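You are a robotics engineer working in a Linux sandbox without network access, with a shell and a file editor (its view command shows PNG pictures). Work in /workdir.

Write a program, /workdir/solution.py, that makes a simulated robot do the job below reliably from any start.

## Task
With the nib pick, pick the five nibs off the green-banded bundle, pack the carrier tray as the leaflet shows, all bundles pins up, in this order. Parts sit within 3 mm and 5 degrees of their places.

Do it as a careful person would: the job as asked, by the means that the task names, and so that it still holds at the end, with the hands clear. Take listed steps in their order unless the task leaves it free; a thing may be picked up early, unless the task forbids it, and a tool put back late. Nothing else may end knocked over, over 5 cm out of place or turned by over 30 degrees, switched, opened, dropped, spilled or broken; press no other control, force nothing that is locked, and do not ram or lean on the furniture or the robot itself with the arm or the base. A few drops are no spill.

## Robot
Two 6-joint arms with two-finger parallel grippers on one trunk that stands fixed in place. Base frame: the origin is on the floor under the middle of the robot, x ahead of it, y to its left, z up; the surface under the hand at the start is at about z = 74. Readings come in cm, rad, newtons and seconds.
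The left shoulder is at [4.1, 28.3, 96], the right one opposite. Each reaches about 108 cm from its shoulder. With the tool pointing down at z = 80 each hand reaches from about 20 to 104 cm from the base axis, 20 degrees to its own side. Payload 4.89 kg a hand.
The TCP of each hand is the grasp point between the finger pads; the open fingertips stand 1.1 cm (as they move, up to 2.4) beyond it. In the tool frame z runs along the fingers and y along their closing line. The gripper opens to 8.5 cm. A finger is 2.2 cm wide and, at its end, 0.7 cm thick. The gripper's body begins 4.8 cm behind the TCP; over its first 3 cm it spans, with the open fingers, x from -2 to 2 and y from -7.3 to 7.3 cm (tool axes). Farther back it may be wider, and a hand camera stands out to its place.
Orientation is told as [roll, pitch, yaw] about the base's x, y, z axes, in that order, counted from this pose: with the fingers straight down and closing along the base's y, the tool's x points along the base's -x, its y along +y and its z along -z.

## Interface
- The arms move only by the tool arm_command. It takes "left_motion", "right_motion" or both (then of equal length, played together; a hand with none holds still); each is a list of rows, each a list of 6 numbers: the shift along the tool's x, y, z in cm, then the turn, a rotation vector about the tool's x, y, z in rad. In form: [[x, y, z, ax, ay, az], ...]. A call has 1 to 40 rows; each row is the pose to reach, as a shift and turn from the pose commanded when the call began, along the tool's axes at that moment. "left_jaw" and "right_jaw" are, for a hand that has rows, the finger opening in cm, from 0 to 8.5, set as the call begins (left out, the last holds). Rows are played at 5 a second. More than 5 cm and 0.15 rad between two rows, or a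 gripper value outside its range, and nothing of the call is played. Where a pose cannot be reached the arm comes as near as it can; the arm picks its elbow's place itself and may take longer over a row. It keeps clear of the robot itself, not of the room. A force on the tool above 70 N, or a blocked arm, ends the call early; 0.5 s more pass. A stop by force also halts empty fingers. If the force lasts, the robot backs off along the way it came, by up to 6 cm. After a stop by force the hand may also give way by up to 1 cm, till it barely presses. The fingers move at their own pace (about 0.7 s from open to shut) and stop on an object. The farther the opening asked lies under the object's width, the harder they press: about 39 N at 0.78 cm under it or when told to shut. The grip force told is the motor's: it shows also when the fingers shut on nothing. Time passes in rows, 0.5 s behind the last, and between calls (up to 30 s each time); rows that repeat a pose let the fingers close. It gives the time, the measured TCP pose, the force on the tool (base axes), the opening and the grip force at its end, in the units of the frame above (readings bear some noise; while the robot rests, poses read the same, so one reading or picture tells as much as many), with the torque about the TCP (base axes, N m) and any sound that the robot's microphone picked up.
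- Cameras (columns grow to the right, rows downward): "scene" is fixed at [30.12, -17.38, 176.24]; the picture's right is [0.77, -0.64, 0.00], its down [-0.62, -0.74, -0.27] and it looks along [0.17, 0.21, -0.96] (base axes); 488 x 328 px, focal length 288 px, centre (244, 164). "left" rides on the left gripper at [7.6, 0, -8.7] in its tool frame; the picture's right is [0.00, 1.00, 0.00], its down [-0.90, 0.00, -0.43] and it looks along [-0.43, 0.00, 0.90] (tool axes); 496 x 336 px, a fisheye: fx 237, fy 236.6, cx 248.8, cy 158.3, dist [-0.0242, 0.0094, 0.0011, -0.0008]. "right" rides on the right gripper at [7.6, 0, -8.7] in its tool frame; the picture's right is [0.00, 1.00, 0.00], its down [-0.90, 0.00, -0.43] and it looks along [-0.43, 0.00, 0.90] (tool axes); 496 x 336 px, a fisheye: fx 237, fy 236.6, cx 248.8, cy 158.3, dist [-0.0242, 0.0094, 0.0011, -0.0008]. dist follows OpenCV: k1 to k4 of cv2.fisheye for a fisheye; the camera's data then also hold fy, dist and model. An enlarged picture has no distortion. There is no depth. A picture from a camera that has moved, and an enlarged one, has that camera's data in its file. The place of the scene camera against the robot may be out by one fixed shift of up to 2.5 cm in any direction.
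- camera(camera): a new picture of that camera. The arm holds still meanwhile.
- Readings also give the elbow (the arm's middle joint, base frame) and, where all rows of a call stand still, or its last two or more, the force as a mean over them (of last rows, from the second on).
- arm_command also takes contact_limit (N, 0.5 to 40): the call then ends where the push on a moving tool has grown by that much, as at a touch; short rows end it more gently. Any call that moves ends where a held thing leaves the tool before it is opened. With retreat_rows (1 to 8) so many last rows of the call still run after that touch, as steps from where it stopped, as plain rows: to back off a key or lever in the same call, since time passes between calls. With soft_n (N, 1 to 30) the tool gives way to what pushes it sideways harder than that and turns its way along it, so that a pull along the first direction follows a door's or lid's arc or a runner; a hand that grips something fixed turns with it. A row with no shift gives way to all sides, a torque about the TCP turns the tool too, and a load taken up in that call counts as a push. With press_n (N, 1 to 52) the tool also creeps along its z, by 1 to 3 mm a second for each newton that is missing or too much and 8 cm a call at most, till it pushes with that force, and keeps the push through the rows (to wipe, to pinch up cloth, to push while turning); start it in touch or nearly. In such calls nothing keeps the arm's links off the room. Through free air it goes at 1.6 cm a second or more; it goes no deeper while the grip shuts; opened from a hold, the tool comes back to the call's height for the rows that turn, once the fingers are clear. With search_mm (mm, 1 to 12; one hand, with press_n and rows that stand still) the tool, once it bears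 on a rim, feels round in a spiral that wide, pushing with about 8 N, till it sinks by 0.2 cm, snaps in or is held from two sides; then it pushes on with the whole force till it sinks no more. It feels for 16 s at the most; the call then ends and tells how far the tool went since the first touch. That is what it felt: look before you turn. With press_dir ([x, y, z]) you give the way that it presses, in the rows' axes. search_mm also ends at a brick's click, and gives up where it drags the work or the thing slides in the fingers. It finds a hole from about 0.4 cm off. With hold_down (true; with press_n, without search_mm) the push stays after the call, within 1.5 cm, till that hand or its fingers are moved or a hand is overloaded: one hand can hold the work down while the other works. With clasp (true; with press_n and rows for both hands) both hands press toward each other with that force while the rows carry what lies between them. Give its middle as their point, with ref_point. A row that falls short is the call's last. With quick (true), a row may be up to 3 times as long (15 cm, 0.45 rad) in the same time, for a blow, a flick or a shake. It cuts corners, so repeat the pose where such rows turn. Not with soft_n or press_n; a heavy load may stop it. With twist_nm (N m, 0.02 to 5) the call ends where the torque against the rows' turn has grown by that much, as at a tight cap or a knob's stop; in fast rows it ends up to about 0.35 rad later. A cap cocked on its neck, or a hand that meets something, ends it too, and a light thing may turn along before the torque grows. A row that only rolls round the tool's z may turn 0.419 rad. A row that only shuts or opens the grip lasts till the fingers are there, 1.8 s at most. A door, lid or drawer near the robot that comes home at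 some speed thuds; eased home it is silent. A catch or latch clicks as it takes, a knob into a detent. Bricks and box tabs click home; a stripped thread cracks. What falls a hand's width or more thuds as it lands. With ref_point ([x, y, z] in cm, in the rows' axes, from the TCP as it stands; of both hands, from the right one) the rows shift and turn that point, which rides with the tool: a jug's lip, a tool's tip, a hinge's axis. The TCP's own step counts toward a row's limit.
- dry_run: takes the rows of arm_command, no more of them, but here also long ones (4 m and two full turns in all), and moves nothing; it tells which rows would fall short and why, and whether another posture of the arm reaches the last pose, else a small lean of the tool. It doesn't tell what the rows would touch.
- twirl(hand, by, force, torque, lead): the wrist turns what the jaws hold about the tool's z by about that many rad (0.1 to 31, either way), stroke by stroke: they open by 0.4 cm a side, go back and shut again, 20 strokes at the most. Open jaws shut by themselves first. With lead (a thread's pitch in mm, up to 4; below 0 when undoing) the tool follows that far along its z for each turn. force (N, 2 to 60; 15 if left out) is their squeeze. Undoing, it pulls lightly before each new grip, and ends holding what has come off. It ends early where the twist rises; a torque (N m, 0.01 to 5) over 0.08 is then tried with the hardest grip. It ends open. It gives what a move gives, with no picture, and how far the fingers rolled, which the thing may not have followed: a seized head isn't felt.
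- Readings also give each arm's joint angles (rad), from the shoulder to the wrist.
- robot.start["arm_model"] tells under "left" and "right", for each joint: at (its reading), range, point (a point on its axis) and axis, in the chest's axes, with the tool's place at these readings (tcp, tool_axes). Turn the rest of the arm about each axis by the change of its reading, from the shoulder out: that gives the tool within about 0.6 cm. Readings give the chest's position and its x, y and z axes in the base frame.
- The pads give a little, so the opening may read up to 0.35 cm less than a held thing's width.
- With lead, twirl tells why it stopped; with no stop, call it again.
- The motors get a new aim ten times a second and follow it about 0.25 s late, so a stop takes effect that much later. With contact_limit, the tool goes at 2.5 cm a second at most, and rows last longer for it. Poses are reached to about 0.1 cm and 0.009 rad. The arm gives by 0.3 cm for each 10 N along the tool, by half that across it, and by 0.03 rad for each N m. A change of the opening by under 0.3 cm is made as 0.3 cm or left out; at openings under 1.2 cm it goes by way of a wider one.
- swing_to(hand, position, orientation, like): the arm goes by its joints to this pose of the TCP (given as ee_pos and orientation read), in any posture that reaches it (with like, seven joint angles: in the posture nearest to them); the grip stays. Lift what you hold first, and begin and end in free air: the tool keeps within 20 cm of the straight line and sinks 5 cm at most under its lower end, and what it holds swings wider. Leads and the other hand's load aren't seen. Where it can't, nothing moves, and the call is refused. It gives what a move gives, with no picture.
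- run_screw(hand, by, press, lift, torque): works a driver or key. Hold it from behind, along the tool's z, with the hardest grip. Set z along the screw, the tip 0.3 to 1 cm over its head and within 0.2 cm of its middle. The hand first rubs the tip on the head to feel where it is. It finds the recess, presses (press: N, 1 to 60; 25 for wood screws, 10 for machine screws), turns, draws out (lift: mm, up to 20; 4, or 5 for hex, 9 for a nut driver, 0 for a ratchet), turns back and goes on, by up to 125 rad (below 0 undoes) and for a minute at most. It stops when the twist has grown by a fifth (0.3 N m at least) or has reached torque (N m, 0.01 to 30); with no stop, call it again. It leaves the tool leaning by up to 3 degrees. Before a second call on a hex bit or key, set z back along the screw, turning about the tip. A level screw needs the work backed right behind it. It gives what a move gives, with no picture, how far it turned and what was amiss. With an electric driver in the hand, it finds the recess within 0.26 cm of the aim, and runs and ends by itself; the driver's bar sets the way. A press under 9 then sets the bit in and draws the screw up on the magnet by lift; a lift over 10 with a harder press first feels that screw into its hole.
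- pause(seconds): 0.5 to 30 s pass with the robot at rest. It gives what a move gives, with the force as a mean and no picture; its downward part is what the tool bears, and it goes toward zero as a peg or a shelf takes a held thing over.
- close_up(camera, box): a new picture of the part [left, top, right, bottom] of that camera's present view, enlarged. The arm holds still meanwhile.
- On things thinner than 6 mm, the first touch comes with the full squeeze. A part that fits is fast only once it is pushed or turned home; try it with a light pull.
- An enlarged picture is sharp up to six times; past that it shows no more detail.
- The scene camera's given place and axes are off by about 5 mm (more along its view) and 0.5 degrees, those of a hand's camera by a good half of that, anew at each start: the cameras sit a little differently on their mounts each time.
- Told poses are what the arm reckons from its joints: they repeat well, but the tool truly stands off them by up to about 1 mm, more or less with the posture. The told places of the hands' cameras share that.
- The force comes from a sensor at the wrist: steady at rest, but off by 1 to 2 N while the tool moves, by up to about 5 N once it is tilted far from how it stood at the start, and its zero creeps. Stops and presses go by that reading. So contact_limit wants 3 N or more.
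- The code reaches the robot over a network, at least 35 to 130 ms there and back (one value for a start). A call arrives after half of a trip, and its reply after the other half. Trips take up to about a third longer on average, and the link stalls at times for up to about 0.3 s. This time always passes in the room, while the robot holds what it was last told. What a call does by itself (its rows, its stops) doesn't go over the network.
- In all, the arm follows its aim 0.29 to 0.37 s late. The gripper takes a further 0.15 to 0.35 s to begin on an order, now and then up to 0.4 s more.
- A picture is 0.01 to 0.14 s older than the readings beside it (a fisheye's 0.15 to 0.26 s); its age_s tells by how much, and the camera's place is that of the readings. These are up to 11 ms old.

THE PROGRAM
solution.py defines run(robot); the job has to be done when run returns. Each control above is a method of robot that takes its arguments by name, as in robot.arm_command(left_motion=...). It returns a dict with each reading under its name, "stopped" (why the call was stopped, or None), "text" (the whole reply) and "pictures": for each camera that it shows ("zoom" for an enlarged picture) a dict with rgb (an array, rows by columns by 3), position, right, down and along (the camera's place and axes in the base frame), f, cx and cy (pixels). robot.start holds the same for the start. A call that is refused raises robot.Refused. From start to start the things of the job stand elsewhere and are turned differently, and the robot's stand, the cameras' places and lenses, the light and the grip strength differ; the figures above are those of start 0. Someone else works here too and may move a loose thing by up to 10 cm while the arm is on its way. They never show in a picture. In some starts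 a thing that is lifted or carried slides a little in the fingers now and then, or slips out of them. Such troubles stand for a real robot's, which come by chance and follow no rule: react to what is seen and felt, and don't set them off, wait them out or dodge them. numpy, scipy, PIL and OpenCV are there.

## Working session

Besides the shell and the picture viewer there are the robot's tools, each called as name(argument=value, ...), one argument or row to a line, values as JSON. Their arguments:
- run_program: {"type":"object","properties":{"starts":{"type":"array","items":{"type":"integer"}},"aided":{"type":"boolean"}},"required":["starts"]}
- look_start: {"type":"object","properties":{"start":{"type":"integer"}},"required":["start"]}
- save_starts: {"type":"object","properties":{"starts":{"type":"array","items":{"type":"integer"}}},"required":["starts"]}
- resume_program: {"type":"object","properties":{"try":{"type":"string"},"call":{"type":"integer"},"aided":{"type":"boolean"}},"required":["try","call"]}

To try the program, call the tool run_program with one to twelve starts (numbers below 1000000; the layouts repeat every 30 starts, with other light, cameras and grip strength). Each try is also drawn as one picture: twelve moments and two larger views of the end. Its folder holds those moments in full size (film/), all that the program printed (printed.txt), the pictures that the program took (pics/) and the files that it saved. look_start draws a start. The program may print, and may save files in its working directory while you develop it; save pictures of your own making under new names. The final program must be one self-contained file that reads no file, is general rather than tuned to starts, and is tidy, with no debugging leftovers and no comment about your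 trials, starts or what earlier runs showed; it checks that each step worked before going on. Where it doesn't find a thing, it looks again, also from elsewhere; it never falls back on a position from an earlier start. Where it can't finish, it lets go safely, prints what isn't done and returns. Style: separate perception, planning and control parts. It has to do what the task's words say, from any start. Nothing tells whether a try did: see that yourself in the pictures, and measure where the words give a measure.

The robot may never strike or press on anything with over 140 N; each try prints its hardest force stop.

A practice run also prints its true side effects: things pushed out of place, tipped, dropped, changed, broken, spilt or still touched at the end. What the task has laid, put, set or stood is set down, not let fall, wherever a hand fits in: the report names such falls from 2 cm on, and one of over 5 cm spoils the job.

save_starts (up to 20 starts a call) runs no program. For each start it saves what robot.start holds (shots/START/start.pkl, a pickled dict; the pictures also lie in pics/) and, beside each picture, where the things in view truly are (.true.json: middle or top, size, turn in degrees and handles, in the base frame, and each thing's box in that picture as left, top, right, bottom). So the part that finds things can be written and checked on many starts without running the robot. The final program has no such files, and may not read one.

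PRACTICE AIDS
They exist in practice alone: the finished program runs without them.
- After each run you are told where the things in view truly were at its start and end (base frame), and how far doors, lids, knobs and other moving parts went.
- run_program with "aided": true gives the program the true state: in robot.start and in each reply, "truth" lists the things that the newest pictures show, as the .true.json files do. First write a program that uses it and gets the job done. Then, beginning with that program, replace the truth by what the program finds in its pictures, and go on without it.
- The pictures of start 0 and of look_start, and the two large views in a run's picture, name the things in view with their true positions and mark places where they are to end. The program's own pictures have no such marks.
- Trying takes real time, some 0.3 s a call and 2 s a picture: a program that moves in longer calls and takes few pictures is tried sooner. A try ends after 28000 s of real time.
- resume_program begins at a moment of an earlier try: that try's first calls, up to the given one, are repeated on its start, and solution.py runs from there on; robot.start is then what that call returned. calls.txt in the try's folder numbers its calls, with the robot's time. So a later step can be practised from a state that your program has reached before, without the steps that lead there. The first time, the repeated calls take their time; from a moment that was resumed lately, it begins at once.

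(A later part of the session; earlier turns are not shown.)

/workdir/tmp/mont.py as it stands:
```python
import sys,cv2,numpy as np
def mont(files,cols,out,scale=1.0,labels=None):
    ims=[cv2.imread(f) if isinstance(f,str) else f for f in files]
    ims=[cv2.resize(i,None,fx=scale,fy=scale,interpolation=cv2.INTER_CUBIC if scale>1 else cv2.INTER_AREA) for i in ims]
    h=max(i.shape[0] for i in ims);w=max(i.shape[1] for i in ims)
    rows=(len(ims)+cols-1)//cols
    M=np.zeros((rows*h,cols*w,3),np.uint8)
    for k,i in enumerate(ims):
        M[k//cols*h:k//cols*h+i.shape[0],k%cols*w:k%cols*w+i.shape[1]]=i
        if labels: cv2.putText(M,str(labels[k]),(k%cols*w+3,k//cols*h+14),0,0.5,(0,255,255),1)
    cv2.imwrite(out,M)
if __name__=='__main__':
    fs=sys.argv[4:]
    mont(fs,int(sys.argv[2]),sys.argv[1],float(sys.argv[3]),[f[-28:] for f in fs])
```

```bash
cd /workdir && wc -l src/*.py && cat exp.sh && cat tmp/exp_head.py && cat tmp/lib.py
```

```text
  119 src/a_geom.py
   85 src/b_kin.py
   59 src/b_parts.py
  100 src/c_view.py
  111 src/d_fit.py
  156 src/e_blue.py
  181 src/f_bundle.py
  101 src/g_divider.py
  104 src/h_pick.py
  143 src/j_room.py
  205 src/k_plan.py
  112 src/m_ctl.py
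 1476 total
#!/bin/sh
# usage: exp.sh file  -> solution.py = library + experiment
cd /workdir; cat src/[a-y]_*.py tmp/exp_head.py $1 > solution.py; python3 -c "import ast;ast.parse(open('solution.py').read())"

DEBUG=True
import pickle
np.set_printoptions(precision=3,suppress=True,linewidth=170)
CAL0={'left':np.array([.1386,-.1768,-.2161,.0057,-.0104,-.0022]),'right':np.array([.0398,-.0779,-.5435,-.0007,-.0057,-.0026])}
def keep(v,name):
    d=dict(v.__dict__); d['rgb']=v.rgb.astype(np.uint8); d['told']=(v.told.p,v.told.R); d['eye']=(v.eye.p,v.eye.R); d['tool']=(v.tool.p,v.tool.R); d['blocked']=np.packbits(v.blocked)
    pickle.dump(d,open(name+'.pkl','wb')); return v
def hands0(robot):
    H=[Hand(robot,h) for h in HANDS]
    for h in H: h.correction=CAL0[h.name]
    return H
import glob,pickle,sys
sys.path.insert(0,'/workdir/tmp')
for _f in sorted(glob.glob('/workdir/src/[a-y]_*.py')): exec(compile(open(_f).read(),_f,'exec'))
np.set_printoptions(precision=3,suppress=True,linewidth=170)
def start(s): return pickle.load(open(f'/workdir/shots/{s}/start.pkl','rb'))
def models(s=0):
    d=start(s); return {h:ArmModel(d['arm_model'][h],np.array(d['chest position'])) for h in HANDS}
import builtins
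DEBUG=True
def load(name):
    d=pickle.load(open(name if name.endswith('.pkl') else name+'.pkl','rb')); v=View.__new__(View); v.__dict__.update(d)
    v.rgb=d['rgb'].astype(np.float32); v.told=Pose(*d['told']); v.eye=Pose(*d['eye']); v.focal=float(np.ravel(v.focal)[0])
    v.blocked=np.unpackbits(d['blocked']).reshape(v.rgb.shape[:2])>0 if 'blocked' in d else np.zeros(v.rgb.shape[:2],bool)
    if 'tool' in d: v.tool=Pose(*d['tool'])
    return v
def rectify(v,o,ex,ey,rx,ry,s,grid=1.0,gain=1.0):
    """plane picture with grid; x right, y down"""
    xs=np.arange(rx[0],rx[1],1/s); ys=np.arange(ry[0],ry[1],1/s)
    X,Y=np.meshgrid(xs,ys); P=np.asarray(o,float)+X[...,None]*np.asarray(ex,float)+Y[...,None]*np.asarray(ey,float)
    uv=v.project(P); im=v.sample(uv); im[~v.shows(uv,border=0)]//=3
    im=np.ascontiguousarray((255*np.clip(im/255,0,1)**(1/gain))[...,::-1]).astype(np.uint8)
    if grid:
        ov=im.copy()
        for g in np.arange(np.ceil(rx[0]/grid)*grid,rx[1],grid):
            c=int(round((g-rx[0])*s)); ov[:,c:c+1]=(0,255,0); cv2.putText(im,f'{g:g}',(c+1,10),0,.35,(0,255,255),1)
        for g in np.arange(np.ceil(ry[0]/grid)*grid,ry[1],grid):
            c=int(round((g-ry[0])*s)); ov[c:c+1]=(0,255,0); cv2.putText(im,f'{g:g}',(1,c-1),0,.35,(0,255,255),1)
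        m=(ov!=im).any(2)&(ov==(0,255,0)).all(2); im[m]=(im[m]*.65+ov[m]*.35).astype(np.uint8)
    return im
from mont import mont
CAL0={'left':np.array([.1386,-.1768,-.2161,.0057,-.0104,-.0022]),'right':np.array([.0398,-.0779,-.5435,-.0007,-.0057,-.0026])}
def oldv(n,h): return View(pickle.load(open(n+'.pkl','rb')),CAL0[h])
def draw(v,pts=(),edges=(),s=1):
    im=cv2.resize(np.ascontiguousarray(v.rgb[...,::-1]).astype(np.uint8),None,fx=s,fy=s,interpolation=cv2.INTER_CUBIC)
    for k,P in enumerate(pts):
        for u in v.project(np.atleast_2d(P)): cv2.circle(im,tuple(int(round(a)) for a in np.clip((u+.5)*s-.5,-9,9999)),1,[(0,0,255),(0,255,0),(255,0,255),(0,255,255),(255,255,0)][k%5],-1)
    for e in edges:
        for u in e.pixels: cv2.circle(im,tuple(int(round(a)) for a in (u+.5)*s-.5),1,(0,255,255),-1)
    return im
S12=[2,4,5,6,15,19,20,29]
def truth(d):
    T={}
    for t in pickle.load(open(d+'truth.pkl','rb')): T.setdefault(t['name'],[]).append(t)
    return T
def bgr(rgb): return np.ascontiguousarray(np.clip(rgb,0,255)[...,::-1]).astype(np.uint8)
def loadc(s,n):
    v=load(f'runs/012_start{s}/'+n); v.eye=v.told.nudged(pickle.load(open('tmp/cal12.pkl','rb'))[s,n.split('_')[0]]); return v
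```

```bash
cd /workdir && cat src/a_geom.py src/b_kin.py src/b_parts.py
```

```text
import copy
import functools
import itertools

import numpy as np
import cv2
from scipy import ndimage
from scipy.optimize import least_squares
from scipy.spatial.transform import Rotation

HANDS = ("left", "right")
OTHER = {"left": "right", "right": "left"}
SIDE = {"left": 1.0, "right": -1.0}
UP = np.array([0.0, 0.0, 1.0])
TABLE = 74.0
HALF_TURN = np.diag([1.0, -1.0, -1.0])
TOOL_DOWN = np.diag([-1.0, 1.0, -1.0])
CAMERA_AT = np.array([7.6, 0.0, -8.7])
CAMERA_AXIS = np.array([-0.43, 0.0, 0.903])


class Trouble(Exception):
    """A step did not work."""


class Lost(Trouble):
    """A thing is no longer where it was."""

    def __init__(self, thing, reason):
        super().__init__(reason)
        self.thing = thing


# ---------------------------------------------------------------- geometry

def unit(v):
    v = np.asarray(v, float)
    return v / np.linalg.norm(v)


def turn(vector):
    return Rotation.from_rotvec(vector).as_matrix()


def turn_vector(matrix):
    return Rotation.from_matrix(matrix).as_rotvec()


def about_z(angle):
    return turn([0.0, 0.0, angle])


def heading(angle):
    return np.array([np.cos(angle), np.sin(angle), 0.0])


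def bearing(v):
    return float(np.arctan2(v[1], v[0]))


def wrap(angle, period=2 * np.pi):
    return (angle + period / 2) % period - period / 2


class Pose:
    """A rigid frame: origin p and axes R (as columns)."""

    def __init__(self, p=(0.0, 0.0, 0.0), R=None):
        self.p = np.array(p, float)
        self.R = np.eye(3) if R is None else np.array(R, float)

    def __matmul__(self, other):
        return Pose(self.p + self.R @ other.p, self.R @ other.R)

    def __call__(self, points):
        return np.asarray(points, float) @ self.R.T + self.p

    def inverse(self):
        return Pose(-self.R.T @ self.p, self.R.T)

    def local(self, points):
        return (np.asarray(points, float) - self.p) @ self.R

    def shifted(self, shift):
        return Pose(self.p + shift, self.R)

    def nudged(self, twist):
        """The frame after a shift and a turn along its own axes."""
        return self @ Pose(twist[:3], turn(twist[3:]))

    def twist_to(self, other):
        step = self.inverse() @ other
        return np.r_[step.p, turn_vector(step.R)]

    def blend(self, other, share):
        return self.nudged(self.twist_to(other) * share)

    @property
    def yaw(self):
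        return bearing(self.R[:, 0])


def upright(pose):
    """Whether a frame's z points up: a bundle's pins, or a divider's slots."""
    return pose.R[2, 2] > 0.7


def lying(pose):
    return abs(pose.R[2, 2]) < 0.7


def apart(a, b):
    """The level distance between two points."""
    return float(np.hypot(a[0] - b[0], a[1] - b[1]))


def tool_axes(yaw, pitch=0.0):
    """Tool pointing down, camera looking toward `yaw`; pitch > 0 swings the fingers that way."""
    return about_z(yaw) @ turn([0.0, -pitch, 0.0]) @ TOOL_DOWN


# -------------------------------------------------------------- kinematics

class ArmModel:
    """Forward and inverse kinematics of one arm, from the model that the robot tells."""

    USED = [0, 1, 3, 4, 5, 6]

    def __init__(self, model, chest):
        pick = lambda key: np.array(model[key], float)[self.USED]
        self.home, self.limits = pick("at"), pick("range")
        self.points, self.axes = pick("point") + chest, pick("axis")
        self.tool = Pose(np.array(model["tcp"]) + chest,
                         Rotation.from_matrix(np.array(model["tool_axes"]).T).as_matrix())

    def chain(self, q):
        """The tool's pose, and the points and axes of the joints."""
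        R, t = np.eye(3), np.zeros(3)
        points, axes = [], []
        for point, axis, step in zip(self.points, self.axes, turn(self.axes * (q - self.home)[:, None])):
            points.append(R @ point + t)
            axes.append(R @ axis)
            t = t + R @ (point - step @ point)
            R = R @ step
        return Pose(t, R) @ self.tool, np.array(points), np.array(axes)

    def solve(self, goal, seed, rounds=25):
        """Joint angles near `seed` that reach `goal`, or None."""
        q = np.array(seed, float)
        for _ in range(rounds):
            tool, points, axes = self.chain(q)
            miss = np.r_[(goal.p - tool.p) / 30, turn_vector(goal.R @ tool.R.T)]
            if np.abs(miss).max() < 1e-3:
                return q
            J = np.vstack([np.cross(axes, tool.p - points).T / 30, axes.T])
            step = np.linalg.solve(J.T @ J + 1e-4 * np.eye(6), J.T @ miss)
            q += step / max(1.0, np.abs(step).max() / 0.5)
            q[2] = max(q[2], 0.05)
        return None

    def margin(self, q):
        """How far, in rad, a posture stays from joint limits, a straight elbow and a flat wrist."""
        return min((q - self.limits[:, 0]).min(), (self.limits[:, 1] - q).min(),
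                   q[2] - 0.22, q[4] - 0.25, np.pi - 0.25 - q[4])

    def posture(self, goal):
        """The working posture (elbow up, wrist unflipped) for a tool pose, or None."""
        wrist = goal.p - 24.2 * goal.R[:, 2] - self.points[0]
        reach = np.hypot(wrist[0], wrist[1])
        if reach > 96:
            return None
        seed = np.array([0.0, 0.4, 1.5, 1.9, np.pi / 2, 0.0])
        plain = self.chain(seed)[0]
        seed[0] = wrap(bearing(wrist) - bearing(plain.p - self.points[0])) * self.axes[0, 2]
        plain, _, axes = self.chain(seed)
        roll = Rotation.from_matrix(plain.R.T @ goal.R).as_quat()
        seed[5] = wrap(2 * np.arctan2(roll[2], roll[3])) * np.sign(axes[5] @ plain.R[:, 2])
        q = self.solve(goal, seed)
        if q is not None:
            q[5] = wrap(q[5])
        return q

    def ease(self, goal):
        """The posture's margin for a tool pose; negative where it is out of reach."""
        q = self.posture(goal)
        return -1.0 if q is None else self.margin(q)

    def within(self, goal):
        """The pose, drawn toward the shoulder by as much as it takes to reach it (4 cm at most)."""
        inward = -heading(bearing(goal.p - self.points[0]))
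        for pull in np.arange(0, 4.1, 0.5):
            if self.ease(goal.shifted(inward * pull)) > 0.02:
                return goal.shifted(inward * pull)
        return goal

    def stretch(self):
        """How far from the shoulder's axis the tool can work pointing straight down."""
        ahead = lambda r: Pose([self.points[0, 0] + r, self.points[0, 1], TABLE + 15], tool_axes(0))
        return max(r for r in np.arange(70, 110, 0.5) if self.ease(ahead(r)) > 0.12)

    def slack(self, points):
        """By how much points lie within that reach."""
        return self.stretch - np.linalg.norm((np.asarray(points) - self.points[0])[..., :2], axis=-1)


# ------------------------------------------------------------------- shapes

def box(half_x, half_y, low, high, x=0.0, y=0.0):
    return np.array([[x + sx * half_x, y + sy * half_y, z]
                     for z in (low, high) for sx in (-1, 1) for sy in (-1, 1)])


def ring(radius, z, count=24):
    angles = np.arange(count) * 2 * np.pi / count
    return np.column_stack([radius * np.cos(angles), radius * np.sin(angles), np.full(count, z)])


def cylinder(radius, low, high):
    return np.vstack([ring(radius, low), ring(radius, high)])


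def rounded(half_x, half_y, radius, z):
    return np.vstack([ring(radius, z, 16) + [sx * (half_x - radius), sy * (half_y - radius), 0]
                      for sx in (-1, 1) for sy in (-1, 1)])


def fingertip(gap):
    """How far the fingertips stand beyond the TCP at an opening."""
    return -3.29 + np.sqrt(32.5 - (gap / 2 - 0.6) ** 2)


def gripper_solids(gap):
    """Fingers, links and palm as convex solids in the tool frame."""
    half, tip, knuckle = gap / 2, fingertip(gap), 6.3 + gap / 7.5
    finger = [(half, tip), (half + 0.7, tip), (half + 1.25, tip - 0.7), (half + 1.25, tip - 4.1), (half, tip - 4.1)]
    links = [(half - 0.05, tip - 3.9), (half + 3.1, tip - 4.3), (knuckle, -6.5), (knuckle, -9.3), (0.2, -8.0)]
    palm = [(0, -4.8), (2.0, -4.9), (4.1, -8.0), (0, -9.5)]
    return [np.array([[x, side * y, z] for y, z in profile for x in (-depth, depth)])
            for profile, depth in ((finger, 1.1), (links, 1.9), (palm, 2.0)) for side in (-1, 1)]


TRAY_PARTS = [box(7.95, 7.95, 0, 2.85), box(8.4, 8.4, 2.85, 3.23), box(7.86, 7.86, 3.23, 4.35)]
TRAY_FLOOR, TRAY_RIM, TRAY_LEDGE, CELL = 0.4, 4.35, 3.23, 5.0
BIN_HALF, BIN_RIM, BIN_FLOOR = np.array([9.55, 13.08]), 2.2, 0.3
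BIN_PARTS = [np.vstack([rounded(*BIN_HALF, 3.0, 1.69), rounded(*BIN_HALF - 0.2, 2.8, BIN_RIM)])]

BUNDLE_RADIUS, CAP, BAND, CORE, RIM, PINS, PIN_CIRCLE = 2.05, 0.85, 2.95, 5.68, 6.0, 6.77, 1.14
BUNDLES = ("bundle", "green bundle")
FIFTH = 2 * np.pi / 5
WEDGE = np.array([[0.24, 0], [1.65, -1.02], [1.81, -0.5], [1.86, 0], [1.81, 0.5], [1.65, 1.02]])
WEDGES = [np.column_stack([WEDGE, np.full(len(WEDGE), CORE)]) @ about_z(k * FIFTH).T for k in range(5)]

DIVIDER_HALF, DIVIDER_HEIGHT, DIVIDER_THICK, SLOT = 7.6, 3.8, 0.3, 2.5
RACK_FLOOR = 0.4

PICK_RADIUS, PICK_REST, NEEDLE = 0.55, 1.7, 6.45
PICK_TAPE = cylinder(0.58, -4.77, 4.17)[:, [2, 0, 1]]
HOOD_HALF, HOOD_ROOF, KNOB_TOP, KNOB_RADIUS = 8.35, 4.22, 6.5, 1.28
KNOB_PARTS = [cylinder(KNOB_RADIUS, HOOD_ROOF, KNOB_TOP)]
PICK_CONE = np.vstack([ring(0.48, 4.17), ring(0.41, 4.97), ring(0.21, 5.65)])[:, [2, 0, 1]]
NIB_RADIUS = 0.125
NIBS = np.array([heading(k * FIFTH) * 1.13 - UP * 0.14 for k in range(5)])
```

```bash
cd /workdir && cat src/j_room.py src/k_plan.py
```

```text
# ------------------------------------------------ planning: the bench's things

class Block:
    """A box whose edges along z are rounded."""

    def __init__(self, pose, half, radius=0.0):
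        self.pose, self.half, self.radius = pose, np.array(half, float), radius

    def distances(self, points):
        beyond = np.abs(self.pose.local(points)) - self.half
        flat, high = beyond[..., :2] + self.radius, beyond[..., 2]
        side = np.linalg.norm(np.maximum(flat, 0), axis=-1) + np.minimum(flat.max(axis=-1), 0) - self.radius
        return np.hypot(np.maximum(side, 0), np.maximum(high, 0)) + np.minimum(np.maximum(side, high), 0)

    def solid(self):
        x, y, z = self.half
        if not self.radius:
            return self.pose(box(x, y, -z, z))
        return self.pose(np.vstack([rounded(x, y, self.radius, level) for level in (-z, z)]))


def slab(half_x, half_y, low, high, x=0.0, y=0.0, radius=0.0):
    return Block(Pose([x, y, (low + high) / 2]), (half_x, half_y, (high - low) / 2), radius)


def walls(half_x, half_y, thick, high):
    return ([slab(thick / 2, half_y, 0, high, x=side * (half_x - thick / 2)) for side in (-1, 1)]
            + [slab(half_x, thick / 2, 0, high, y=side * (half_y - thick / 2)) for side in (-1, 1)])


SHAPES = {
    "bundle": [slab(2.1, 2.1, 0, RIM, radius=2.1), slab(1.3, 1.3, RIM, PINS, radius=1.3)],
    "divider": [slab(DIVIDER_HALF, DIVIDER_THICK / 2, -DIVIDER_HEIGHT / 2, DIVIDER_HEIGHT / 2)],
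    "pick": [slab(NEEDLE, 0.6, -PICK_RADIUS, PICK_RADIUS)],
    "rest": [slab(3.9, 1.4, 0, 0.4, x=-0.55)] + [slab(0.4, 1.35, 0, 1.9, x=x) for x in (-3.3, 2.2)],
    "hood": [slab(HOOD_HALF, HOOD_HALF, 0, HOOD_ROOF), slab(1.3, 1.3, HOOD_ROOF, KNOB_TOP, radius=1.3)],
    "tray": walls(7.95, 7.95, 0.6, TRAY_RIM) + walls(8.4, 8.4, 0.6, TRAY_LEDGE) + [slab(7.5, 7.5, 0, TRAY_FLOOR)],
    "bin": walls(*BIN_HALF, 1.7, BIN_RIM) + [slab(*BIN_HALF - 1, 0, BIN_FLOOR)],
}
SHAPES["green bundle"] = SHAPES["bundle"]


class Thing:
    """Something on the bench or in a hand, as it was last seen."""

    def __init__(self, kind, pose, shape=None):
        self.kind, self.pose, self.shape = kind, pose, shape or SHAPES[kind]
        self.seat = None  # its pose in the tray, once it is packed

    def middle_at(self, pose):
        return pose([0, 0, BAND]) if self.kind in BUNDLES else pose.p

    @property
    def middle(self):
        return self.middle_at(self.pose)

    def blocks(self, pose=None):
        return [Block((pose or self.pose) @ part.pose, part.half, part.radius) for part in self.shape]

    def cloud(self):
        """Points all over the thing, in its own frame."""
        return np.vstack([filled(block.solid(), 1.0) for block in self.shape])


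def filled(solid, spacing):
    """Points about `spacing` apart on the lines between the corners of a convex solid."""
    corners = solid[np.unique(np.round(solid / spacing * 2), axis=0, return_index=True)[1]] if len(solid) > 16 else solid
    lines = [np.linspace(a, b, 2 + int(np.linalg.norm(a - b) / spacing)) for a, b in itertools.combinations(corners, 2)]
    points = np.vstack([corners] + lines)
    return np.vstack([corners, points[np.unique(np.round(points / spacing), axis=0, return_index=True)[1]]])


@functools.lru_cache(maxsize=None)
def gripper_cloud(gap):
    """Points all over the gripper, its camera and the wrist, in the tool frame."""
    profile = lambda corners, half: np.array([[x, y, z] for x, z in corners for y in (-half, half)])
    rear = [profile([(9, -8.3), (10, -10.5), (7.7, -11.6), (6.5, -9.3), (3, -10), (3, -12)], 1.3),
            box(1.3, 1.3, -12, -8.3, x=-4.3), np.vstack([ring(3.9, -9.5, 8), ring(5.0, -24, 8)])]
    solids = gripper_solids(gap)
    return np.vstack([filled(solid, 0.45) for solid in solids[:2]] + [filled(solid, 1.2) for solid in solids[2:] + rear])


class Bench:
    """What is known of the table and the things on it."""

    BACKDROP_LEAN = np.radians(25)

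    def __init__(self):
        self.things = []
        self.backdrop = (np.zeros(1), np.full(1, 500.0))
        self.front = 0.0

    def all(self, *kinds):
        return [thing for thing in self.things if thing.kind in kinds]

    def one(self, kind):
        return next(iter(self.all(kind)), None)

    def add(self, kind, pose, shape=None):
        self.things.append(Thing(kind, pose, shape))
        return self.things[-1]

    def move_tray(self, pose):
        tray = self.one("tray")
        quarters = round(wrap(tray.pose.yaw - pose.yaw) / (np.pi / 2))
        tray.pose = pose @ Pose(R=about_z(quarters * np.pi / 2))
        for thing in self.things:
            if thing.seat:
                thing.pose = tray.pose @ thing.seat

    def floor(self, point):
        """The height of what a bundle at this place rests on."""
        for thing in self.all("bin", "tray"):
            half, floor = (BIN_HALF, BIN_FLOOR) if thing.kind == "bin" else (8.0, TRAY_FLOOR)
            if np.all(np.abs(thing.pose.local([point[0], point[1], TABLE])[:2]) < half):
                return TABLE + floor
        return TABLE

    def top(self):
        return max([TABLE + TRAY_FLOOR + PINS] + [thing.pose.p[2] + KNOB_TOP for thing in self.all("hood") if thing.seat])

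    def before_backdrop(self, points):
        foot = np.interp(points[..., 1], *self.backdrop)
        return (foot - points[..., 0]) * np.cos(self.BACKDROP_LEAN) + (points[..., 2] - TABLE) * np.sin(self.BACKDROP_LEAN)

    def distances(self, points, without=()):
        """How far each point is from the things and the backdrop, up to 3 cm."""
        nearest = np.minimum(self.before_backdrop(points), 3.0)
        low = points[..., 2] < self.top() + 3
        if low.any():
            some = points[low]
            centre, span = (some.max(axis=0) + some.min(axis=0)) / 2, np.linalg.norm(np.ptp(some, axis=0)) / 2
            for block in [block for thing in self.things if thing not in without for block in thing.blocks()]:
                if np.linalg.norm(block.pose.p - centre) < span + np.linalg.norm(block.half) + 3:
                    nearest[low] = np.minimum(nearest[low], block.distances(some))
        return nearest

    def clearance(self, tool, gap, without=()):
        """How far the gripper stays from the things and the table."""
        points = tool(gripper_cloud(round(gap, 1)))
        return min(self.distances(points, without).min(), points[:, 2].min() - TABLE)


# ---------------------------------------------------------- planning: grasps
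# A grasp generator gives (cost, tool pose) for a thing's pose.

OPENING = {"bundle": 5.6, "green bundle": 5.6, "divider": 1.8, "pick": 3.0, "hood": 4.6, "tray": 3.0}
WIDTH = {"bundle": 4.03, "green bundle": 4.03, "divider": 0.3, "pick": 1.04, "hood": 2.5, "tray": 1.04}
BUNDLE_RELEASE = 4.8
TOP_GRIP = 6.53


def top_grasps(pose):
    """Straight down on a standing bundle."""
    for yaw in np.radians(np.arange(-90, 91, 15)):
        yield abs(yaw) / 3, Pose(pose.p + UP * TOP_GRIP, tool_axes(yaw))


def leaning_grasps(pose):
    """On a bundle's pin half, leaning toward the pins, so that it can be stood up or laid down."""
    axis = pose.R[:, 2]
    backs = [heading(a) for a in np.radians(np.arange(0, 360, 30))] if upright(pose) else [UP]
    for back, lean, camera in itertools.product(backs, np.radians([45, 37, 53]), (-1, 1)):
        z = -(axis * np.sin(lean) + back * np.cos(lean))
        y = camera * np.cross(axis, back)
        yield abs(lean - np.pi / 4) * 2, Pose(pose.p + axis * 4.3 + back * 0.8, np.column_stack([np.cross(y, z), y, z]))


def pick_grasps(pose):
    """Leaning back from the needle, so that the hand's camera looks along the pick."""
    axes = tool_axes(pose.yaw + np.pi, -np.pi / 4)
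    yield 0.0, Pose(pose.p - pose.R[:, 0] + UP * max(1.3, TABLE + 2.62 - pose.p[2]), axes)


def divider_grasps(pose):
    """On the faces of a standing divider; a far one is leant toward the robot or taken off its middle."""
    crest = crest_of(pose)
    racked = crest.p[2] > TABLE + DIVIDER_HEIGHT + RACK_FLOOR / 2
    tilts = (0, 0.04, -0.04, 0.08, -0.08) if racked else (0, 0.08, -0.08, 0.16, -0.16, 0.25, -0.25, 0.35, -0.35)
    for yaw, tilt, pitch in itertools.product((0, np.pi), tilts, (0, 0.2, -0.2)):
        foot = crest @ Pose(-UP * DIVIDER_HEIGHT, turn([tilt, 0, 0]))
        tips = foot @ Pose(UP * (2.0 + 0.3 * (not racked)), tool_axes(yaw, pitch))
        yield 6 * abs(tilt) + 3 * abs(pitch), tips @ Pose(-UP * fingertip(0.3))


def knob_grasps(pose):
    """On the hood's knob, square to its sides; pitched where that helps to reach it."""
    for quarter, pitch in itertools.product(range(4), (0, 0.2, 0.35, 0.5, 0.65)):
        tips = pose @ Pose(UP * (HOOD_ROOF + 0.35 + 1.1 * np.sin(pitch)), tool_axes(quarter * np.pi / 2, pitch))
        yield 2 * pitch + abs(wrap(pose.yaw + quarter * np.pi / 2)) / 5, tips @ Pose(-UP * fingertip(2.5))


def wall_grasps(pose):
    """On a wall of the tray, over its flange."""
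    for quarter, along, yaw, pitch in itertools.product(range(4), (0, -5, 5), (0, np.pi), (0, 0.25, 0.5)):
        tips = pose @ Pose(R=about_z(quarter * np.pi / 2)) @ Pose([along, 7.87, 2.2], tool_axes(yaw, pitch))
        yield pitch + abs(along) / 15, tips @ Pose(-UP * fingertip(1.0))


def backed(tool, distance):
    """The tool drawn back along its fingers."""
    return tool @ Pose(-UP * distance)


def workable_grasps(arm, bench, thing, grasps):
    """The grasps that an arm can reach and that leave room for the fingers, the best first."""
    opening, rated = OPENING[thing.kind], []
    for cost, tool in grasps(thing.pose):
        ease = arm.ease(tool)
        if ease > 0.02 and arm.ease(arm.within(backed(tool, 9))) > 0:
            room = min(bench.clearance(backed(tool, d), opening, [thing]) + d / 5 for d in (0, 1, 2.5, 5))
            if room > 0.05:
                rated.append((cost + 0.1 / (room + 0.05) + 0.05 / ease, tool))
    return [tool for _, tool in sorted(rated, key=lambda pair: pair[0])]


def nearest_grasp(grasps, former):
    distance = lambda tool: np.linalg.norm(former.twist_to(tool) * [1, 1, 1, 20, 20, 20])
    return min((tool for _, tool in grasps), key=distance)


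# ---------------------------------------------------------- planning: places

CELLS = [np.array([i, j, 0.0]) * CELL + UP * TRAY_FLOOR for i in (-1, 0, 1) for j in (-1, 0, 1) if i or j]
MIDDLE_CELL = UP * TRAY_FLOOR
HOOD_SEAT = Pose(UP * TRAY_LEDGE)


def divider_seats(quarter):
    """Two seats with the slots up, then two across them with the slots down."""
    return [Pose(R=about_z((quarter + layer) * np.pi / 2)) @ Pose([0, side * SLOT, TRAY_FLOOR + DIVIDER_HEIGHT / 2], way_up)
            for layer, way_up in enumerate((np.eye(3), HALF_TURN)) for side in (-1, 1)]


def equivalent_seats(kind, seat, held):
    """The poses in the tray that are as good as `seat`, for a thing held at `held` in the tool frame."""
    if kind in BUNDLES:
        facing = bearing(held.R.T @ [-1.0, 0, 0])
        return [Pose(seat.p, about_z(np.pi / 4 + k * np.pi / 2 - facing)) for k in range(4)]
    count = 4 if kind == "hood" else 2
    return [seat @ Pose(R=about_z(k * 2 * np.pi / count)) for k in range(count)]


def easiest_seat(arm, bench, kind, seat, held):
    """The equivalent seat that the arm serves best, or None."""
    tray, rated = bench.one("tray").pose, []
    for option in equivalent_seats(kind, seat, held):
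        tool = tray @ option @ held.inverse()
        ease = min(arm.ease(tool), arm.ease(tool.shifted(UP * 7)))
        if ease > 0.02 and bench.before_backdrop(tool(gripper_cloud(4.0))).min() > 0.5:
            rated.append((abs(wrap(bearing(-tool.R[:, 0]) - bearing(tool.p - arm.points[0]))) + 0.1 / ease, option))
    return min(rated, key=lambda pair: pair[0])[1] if rated else None


def tray_slack(arms, bench, tray):
    """By how much the places in a tray lie within reach and before the backdrop."""
    cells = tray(CELLS)
    left, right = (arms[name].slack(cells) for name in HANDS)
    order = np.argsort(right - left)
    dividers = arms["left"].slack(tray([seat.p for seat in divider_seats(0)]))
    return min(left[order[:4]].min(), right[order[4:]].min(), dividers.min(), bench.before_backdrop(cells).min() - 2.5)


def tray_moves(arms, bench, without):
    """Poses with everything in reach that the tray can be slid to, the nearest first."""
    tray = bench.one("tray")
    rim = np.vstack([filled(box(8.4, 0, z, z, y=8.4), 1.0) @ about_z(k * np.pi / 2).T for k in range(4) for z in (0.2, 2.0, 3.2)])
    room = lambda pose: bench.distances(pose(rim), [tray] + without).min()
    steps = itertools.product(np.arange(-30, 9, 1.5), np.arange(-18, 18.1, 1.5), np.radians([0, -15, 15, -28, 28]))
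    least = min(room(tray.pose) - 0.1, 0.7)
    for dx, dy, dyaw in sorted(steps, key=lambda step: np.hypot(*step[:2]) + 8 * abs(step[2])):
        goal = Pose(tray.pose.p + [dx, dy, 0], about_z(dyaw) @ tray.pose.R)
        if tray_slack(arms, bench, goal) > 0.8 and goal(rim)[:, 0].min() > bench.front and room(goal) > 1.0:
            if all(room(tray.pose.blend(goal, share)) > least for share in np.arange(0.1, 1, 0.1)):
                yield goal


def free_spots(arm, bench, near, without, radius):
    """Places in a bin or on the table with `radius` cm of room round them, the nearest first."""
    grid = np.moveaxis(np.mgrid[-24:24.1:1.5, -30:30.1:1.5], 0, -1).reshape(-1, 2)
    spots = np.column_stack([near[:2] + grid, np.full(len(grid), TABLE)])
    spots = spots[(spots[:, 0] > bench.front + radius + 1) & (arm.slack(spots) > 3)]
    ys = [thing.pose.p[1] for thing in bench.all("bin")]
    spots = spots[(spots[:, 1] > min(ys) - 10) & (spots[:, 1] < max(ys) + 10)]
    spots[:, 2] = [bench.floor(spot) for spot in spots]
    flat = [block for thing in bench.things if thing not in without for block in thing.blocks()
            if thing.kind != "bin" or block.half[2] > 0.5]
    room = np.min([Block(block.pose, block.half, block.radius).distances(spots + UP * z) for block in flat for z in (0.3, 2.0)]
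                  + [bench.before_backdrop(spots) - 4], axis=0)
    cost = np.linalg.norm((spots - near)[:, :2], axis=1) / 6 - np.minimum(room, radius + 2)
    return [spots[i] for i in np.argsort(cost) if room[i] > radius]


def standing_place(arm, bench, thing, held, near, keep_off=()):
    """A pose in which a held bundle can be stood on its cap and be taken again from above, or None."""
    for spot in free_spots(arm, bench, near, [thing], 3.0)[:120]:
        if any(apart(spot, point) < 15.5 for point in keep_off):
            continue
        facing = bearing(held.R.T @ -UP)
        for yaw in np.radians(sorted(range(0, 360, 30), key=lambda degrees: abs(degrees - 180))):
            pose = Pose(spot, about_z(yaw - facing))
            tool = pose @ held.inverse()
            if min(arm.ease(tool), arm.ease(tool.shifted(UP * 9))) > 0.2 and bench.clearance(tool, 5.6, [thing]) > 0.6:
                return pose
    return None


def vantage(arm, bench, target, distance, yaw=0.0, pitch=-0.15, lean=0.0, roll=0.0):
    """A tool pose from which the hand's camera sees a point from about that distance, or None."""
    outward = bearing(np.asarray(target) - arm.points[0])
    for extra in np.arange(0, 0.9, 0.1):
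        axes = turn(heading(outward + np.pi / 2) * -extra) @ turn(heading(yaw) * lean) @ tool_axes(yaw, pitch) @ about_z(roll)
        for reach in np.arange(distance, distance + 16, 2.0):
            tool = Pose(np.asarray(target) - axes @ (CAMERA_AT + reach * (CAMERA_AXIS + [0.11, 0, 0.05])), axes)
            points = tool(gripper_cloud(8.5))
            if points[:, 2].min() > bench.top() + 5 and bench.before_backdrop(points).min() > 2:
                break
        if arm.ease(tool) > 0.1 and bench.before_backdrop(points).min() > 2:
            return tool
    return None


def sweep(arm, start, joints, goal, spacing):
    """Poses along a straight way to `goal`, turning the way that the joints allow."""
    there = arm.posture(goal)
    if there is None:
        raise Trouble(f"a hand cannot reach {goal.p.round()}")
    first, last = (turn_vector(pose.R @ arm.chain(q)[0].R.T) for pose, q in ((start, joints), (goal, there)))
    count = 1 + int(max(np.linalg.norm(goal.p - start.p) / spacing, np.abs(there - joints).max() / 0.11))
    return [Pose(start.p + (goal.p - start.p) * share,
                 turn(first * (1 - share) + last * share) @ arm.chain(joints + (there - joints) * share)[0].R)
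            for share in np.linspace(0, 1, count + 1)]


def way_over(arm, bench, start, joints, goal, cloud):
    """Poses that lead to `goal` with gripper and load (`cloud`) above everything and before the backdrop."""
    poses = sweep(arm, start, joints, goal, 4.0)
    lifts = np.array([max(0.0, bench.top() + 1.2 - pose(cloud)[:, 2].min()) for pose in poses])
    lifts[1:-1] = ndimage.maximum_filter1d(lifts, 3)[1:-1]
    way = []
    for index, (pose, lift) in enumerate(zip(poses, lifts)):
        pose = pose.shifted(UP * lift)
        if 0 < index < len(poses) - 1:
            pose = pose.shifted([np.clip(bench.before_backdrop(pose(cloud)).min() - 1.5, -10, 0), 0, 0])
        way.append(arm.within(pose) if lift or 0 < index < len(poses) - 1 else pose)
    return way + [goal]
```

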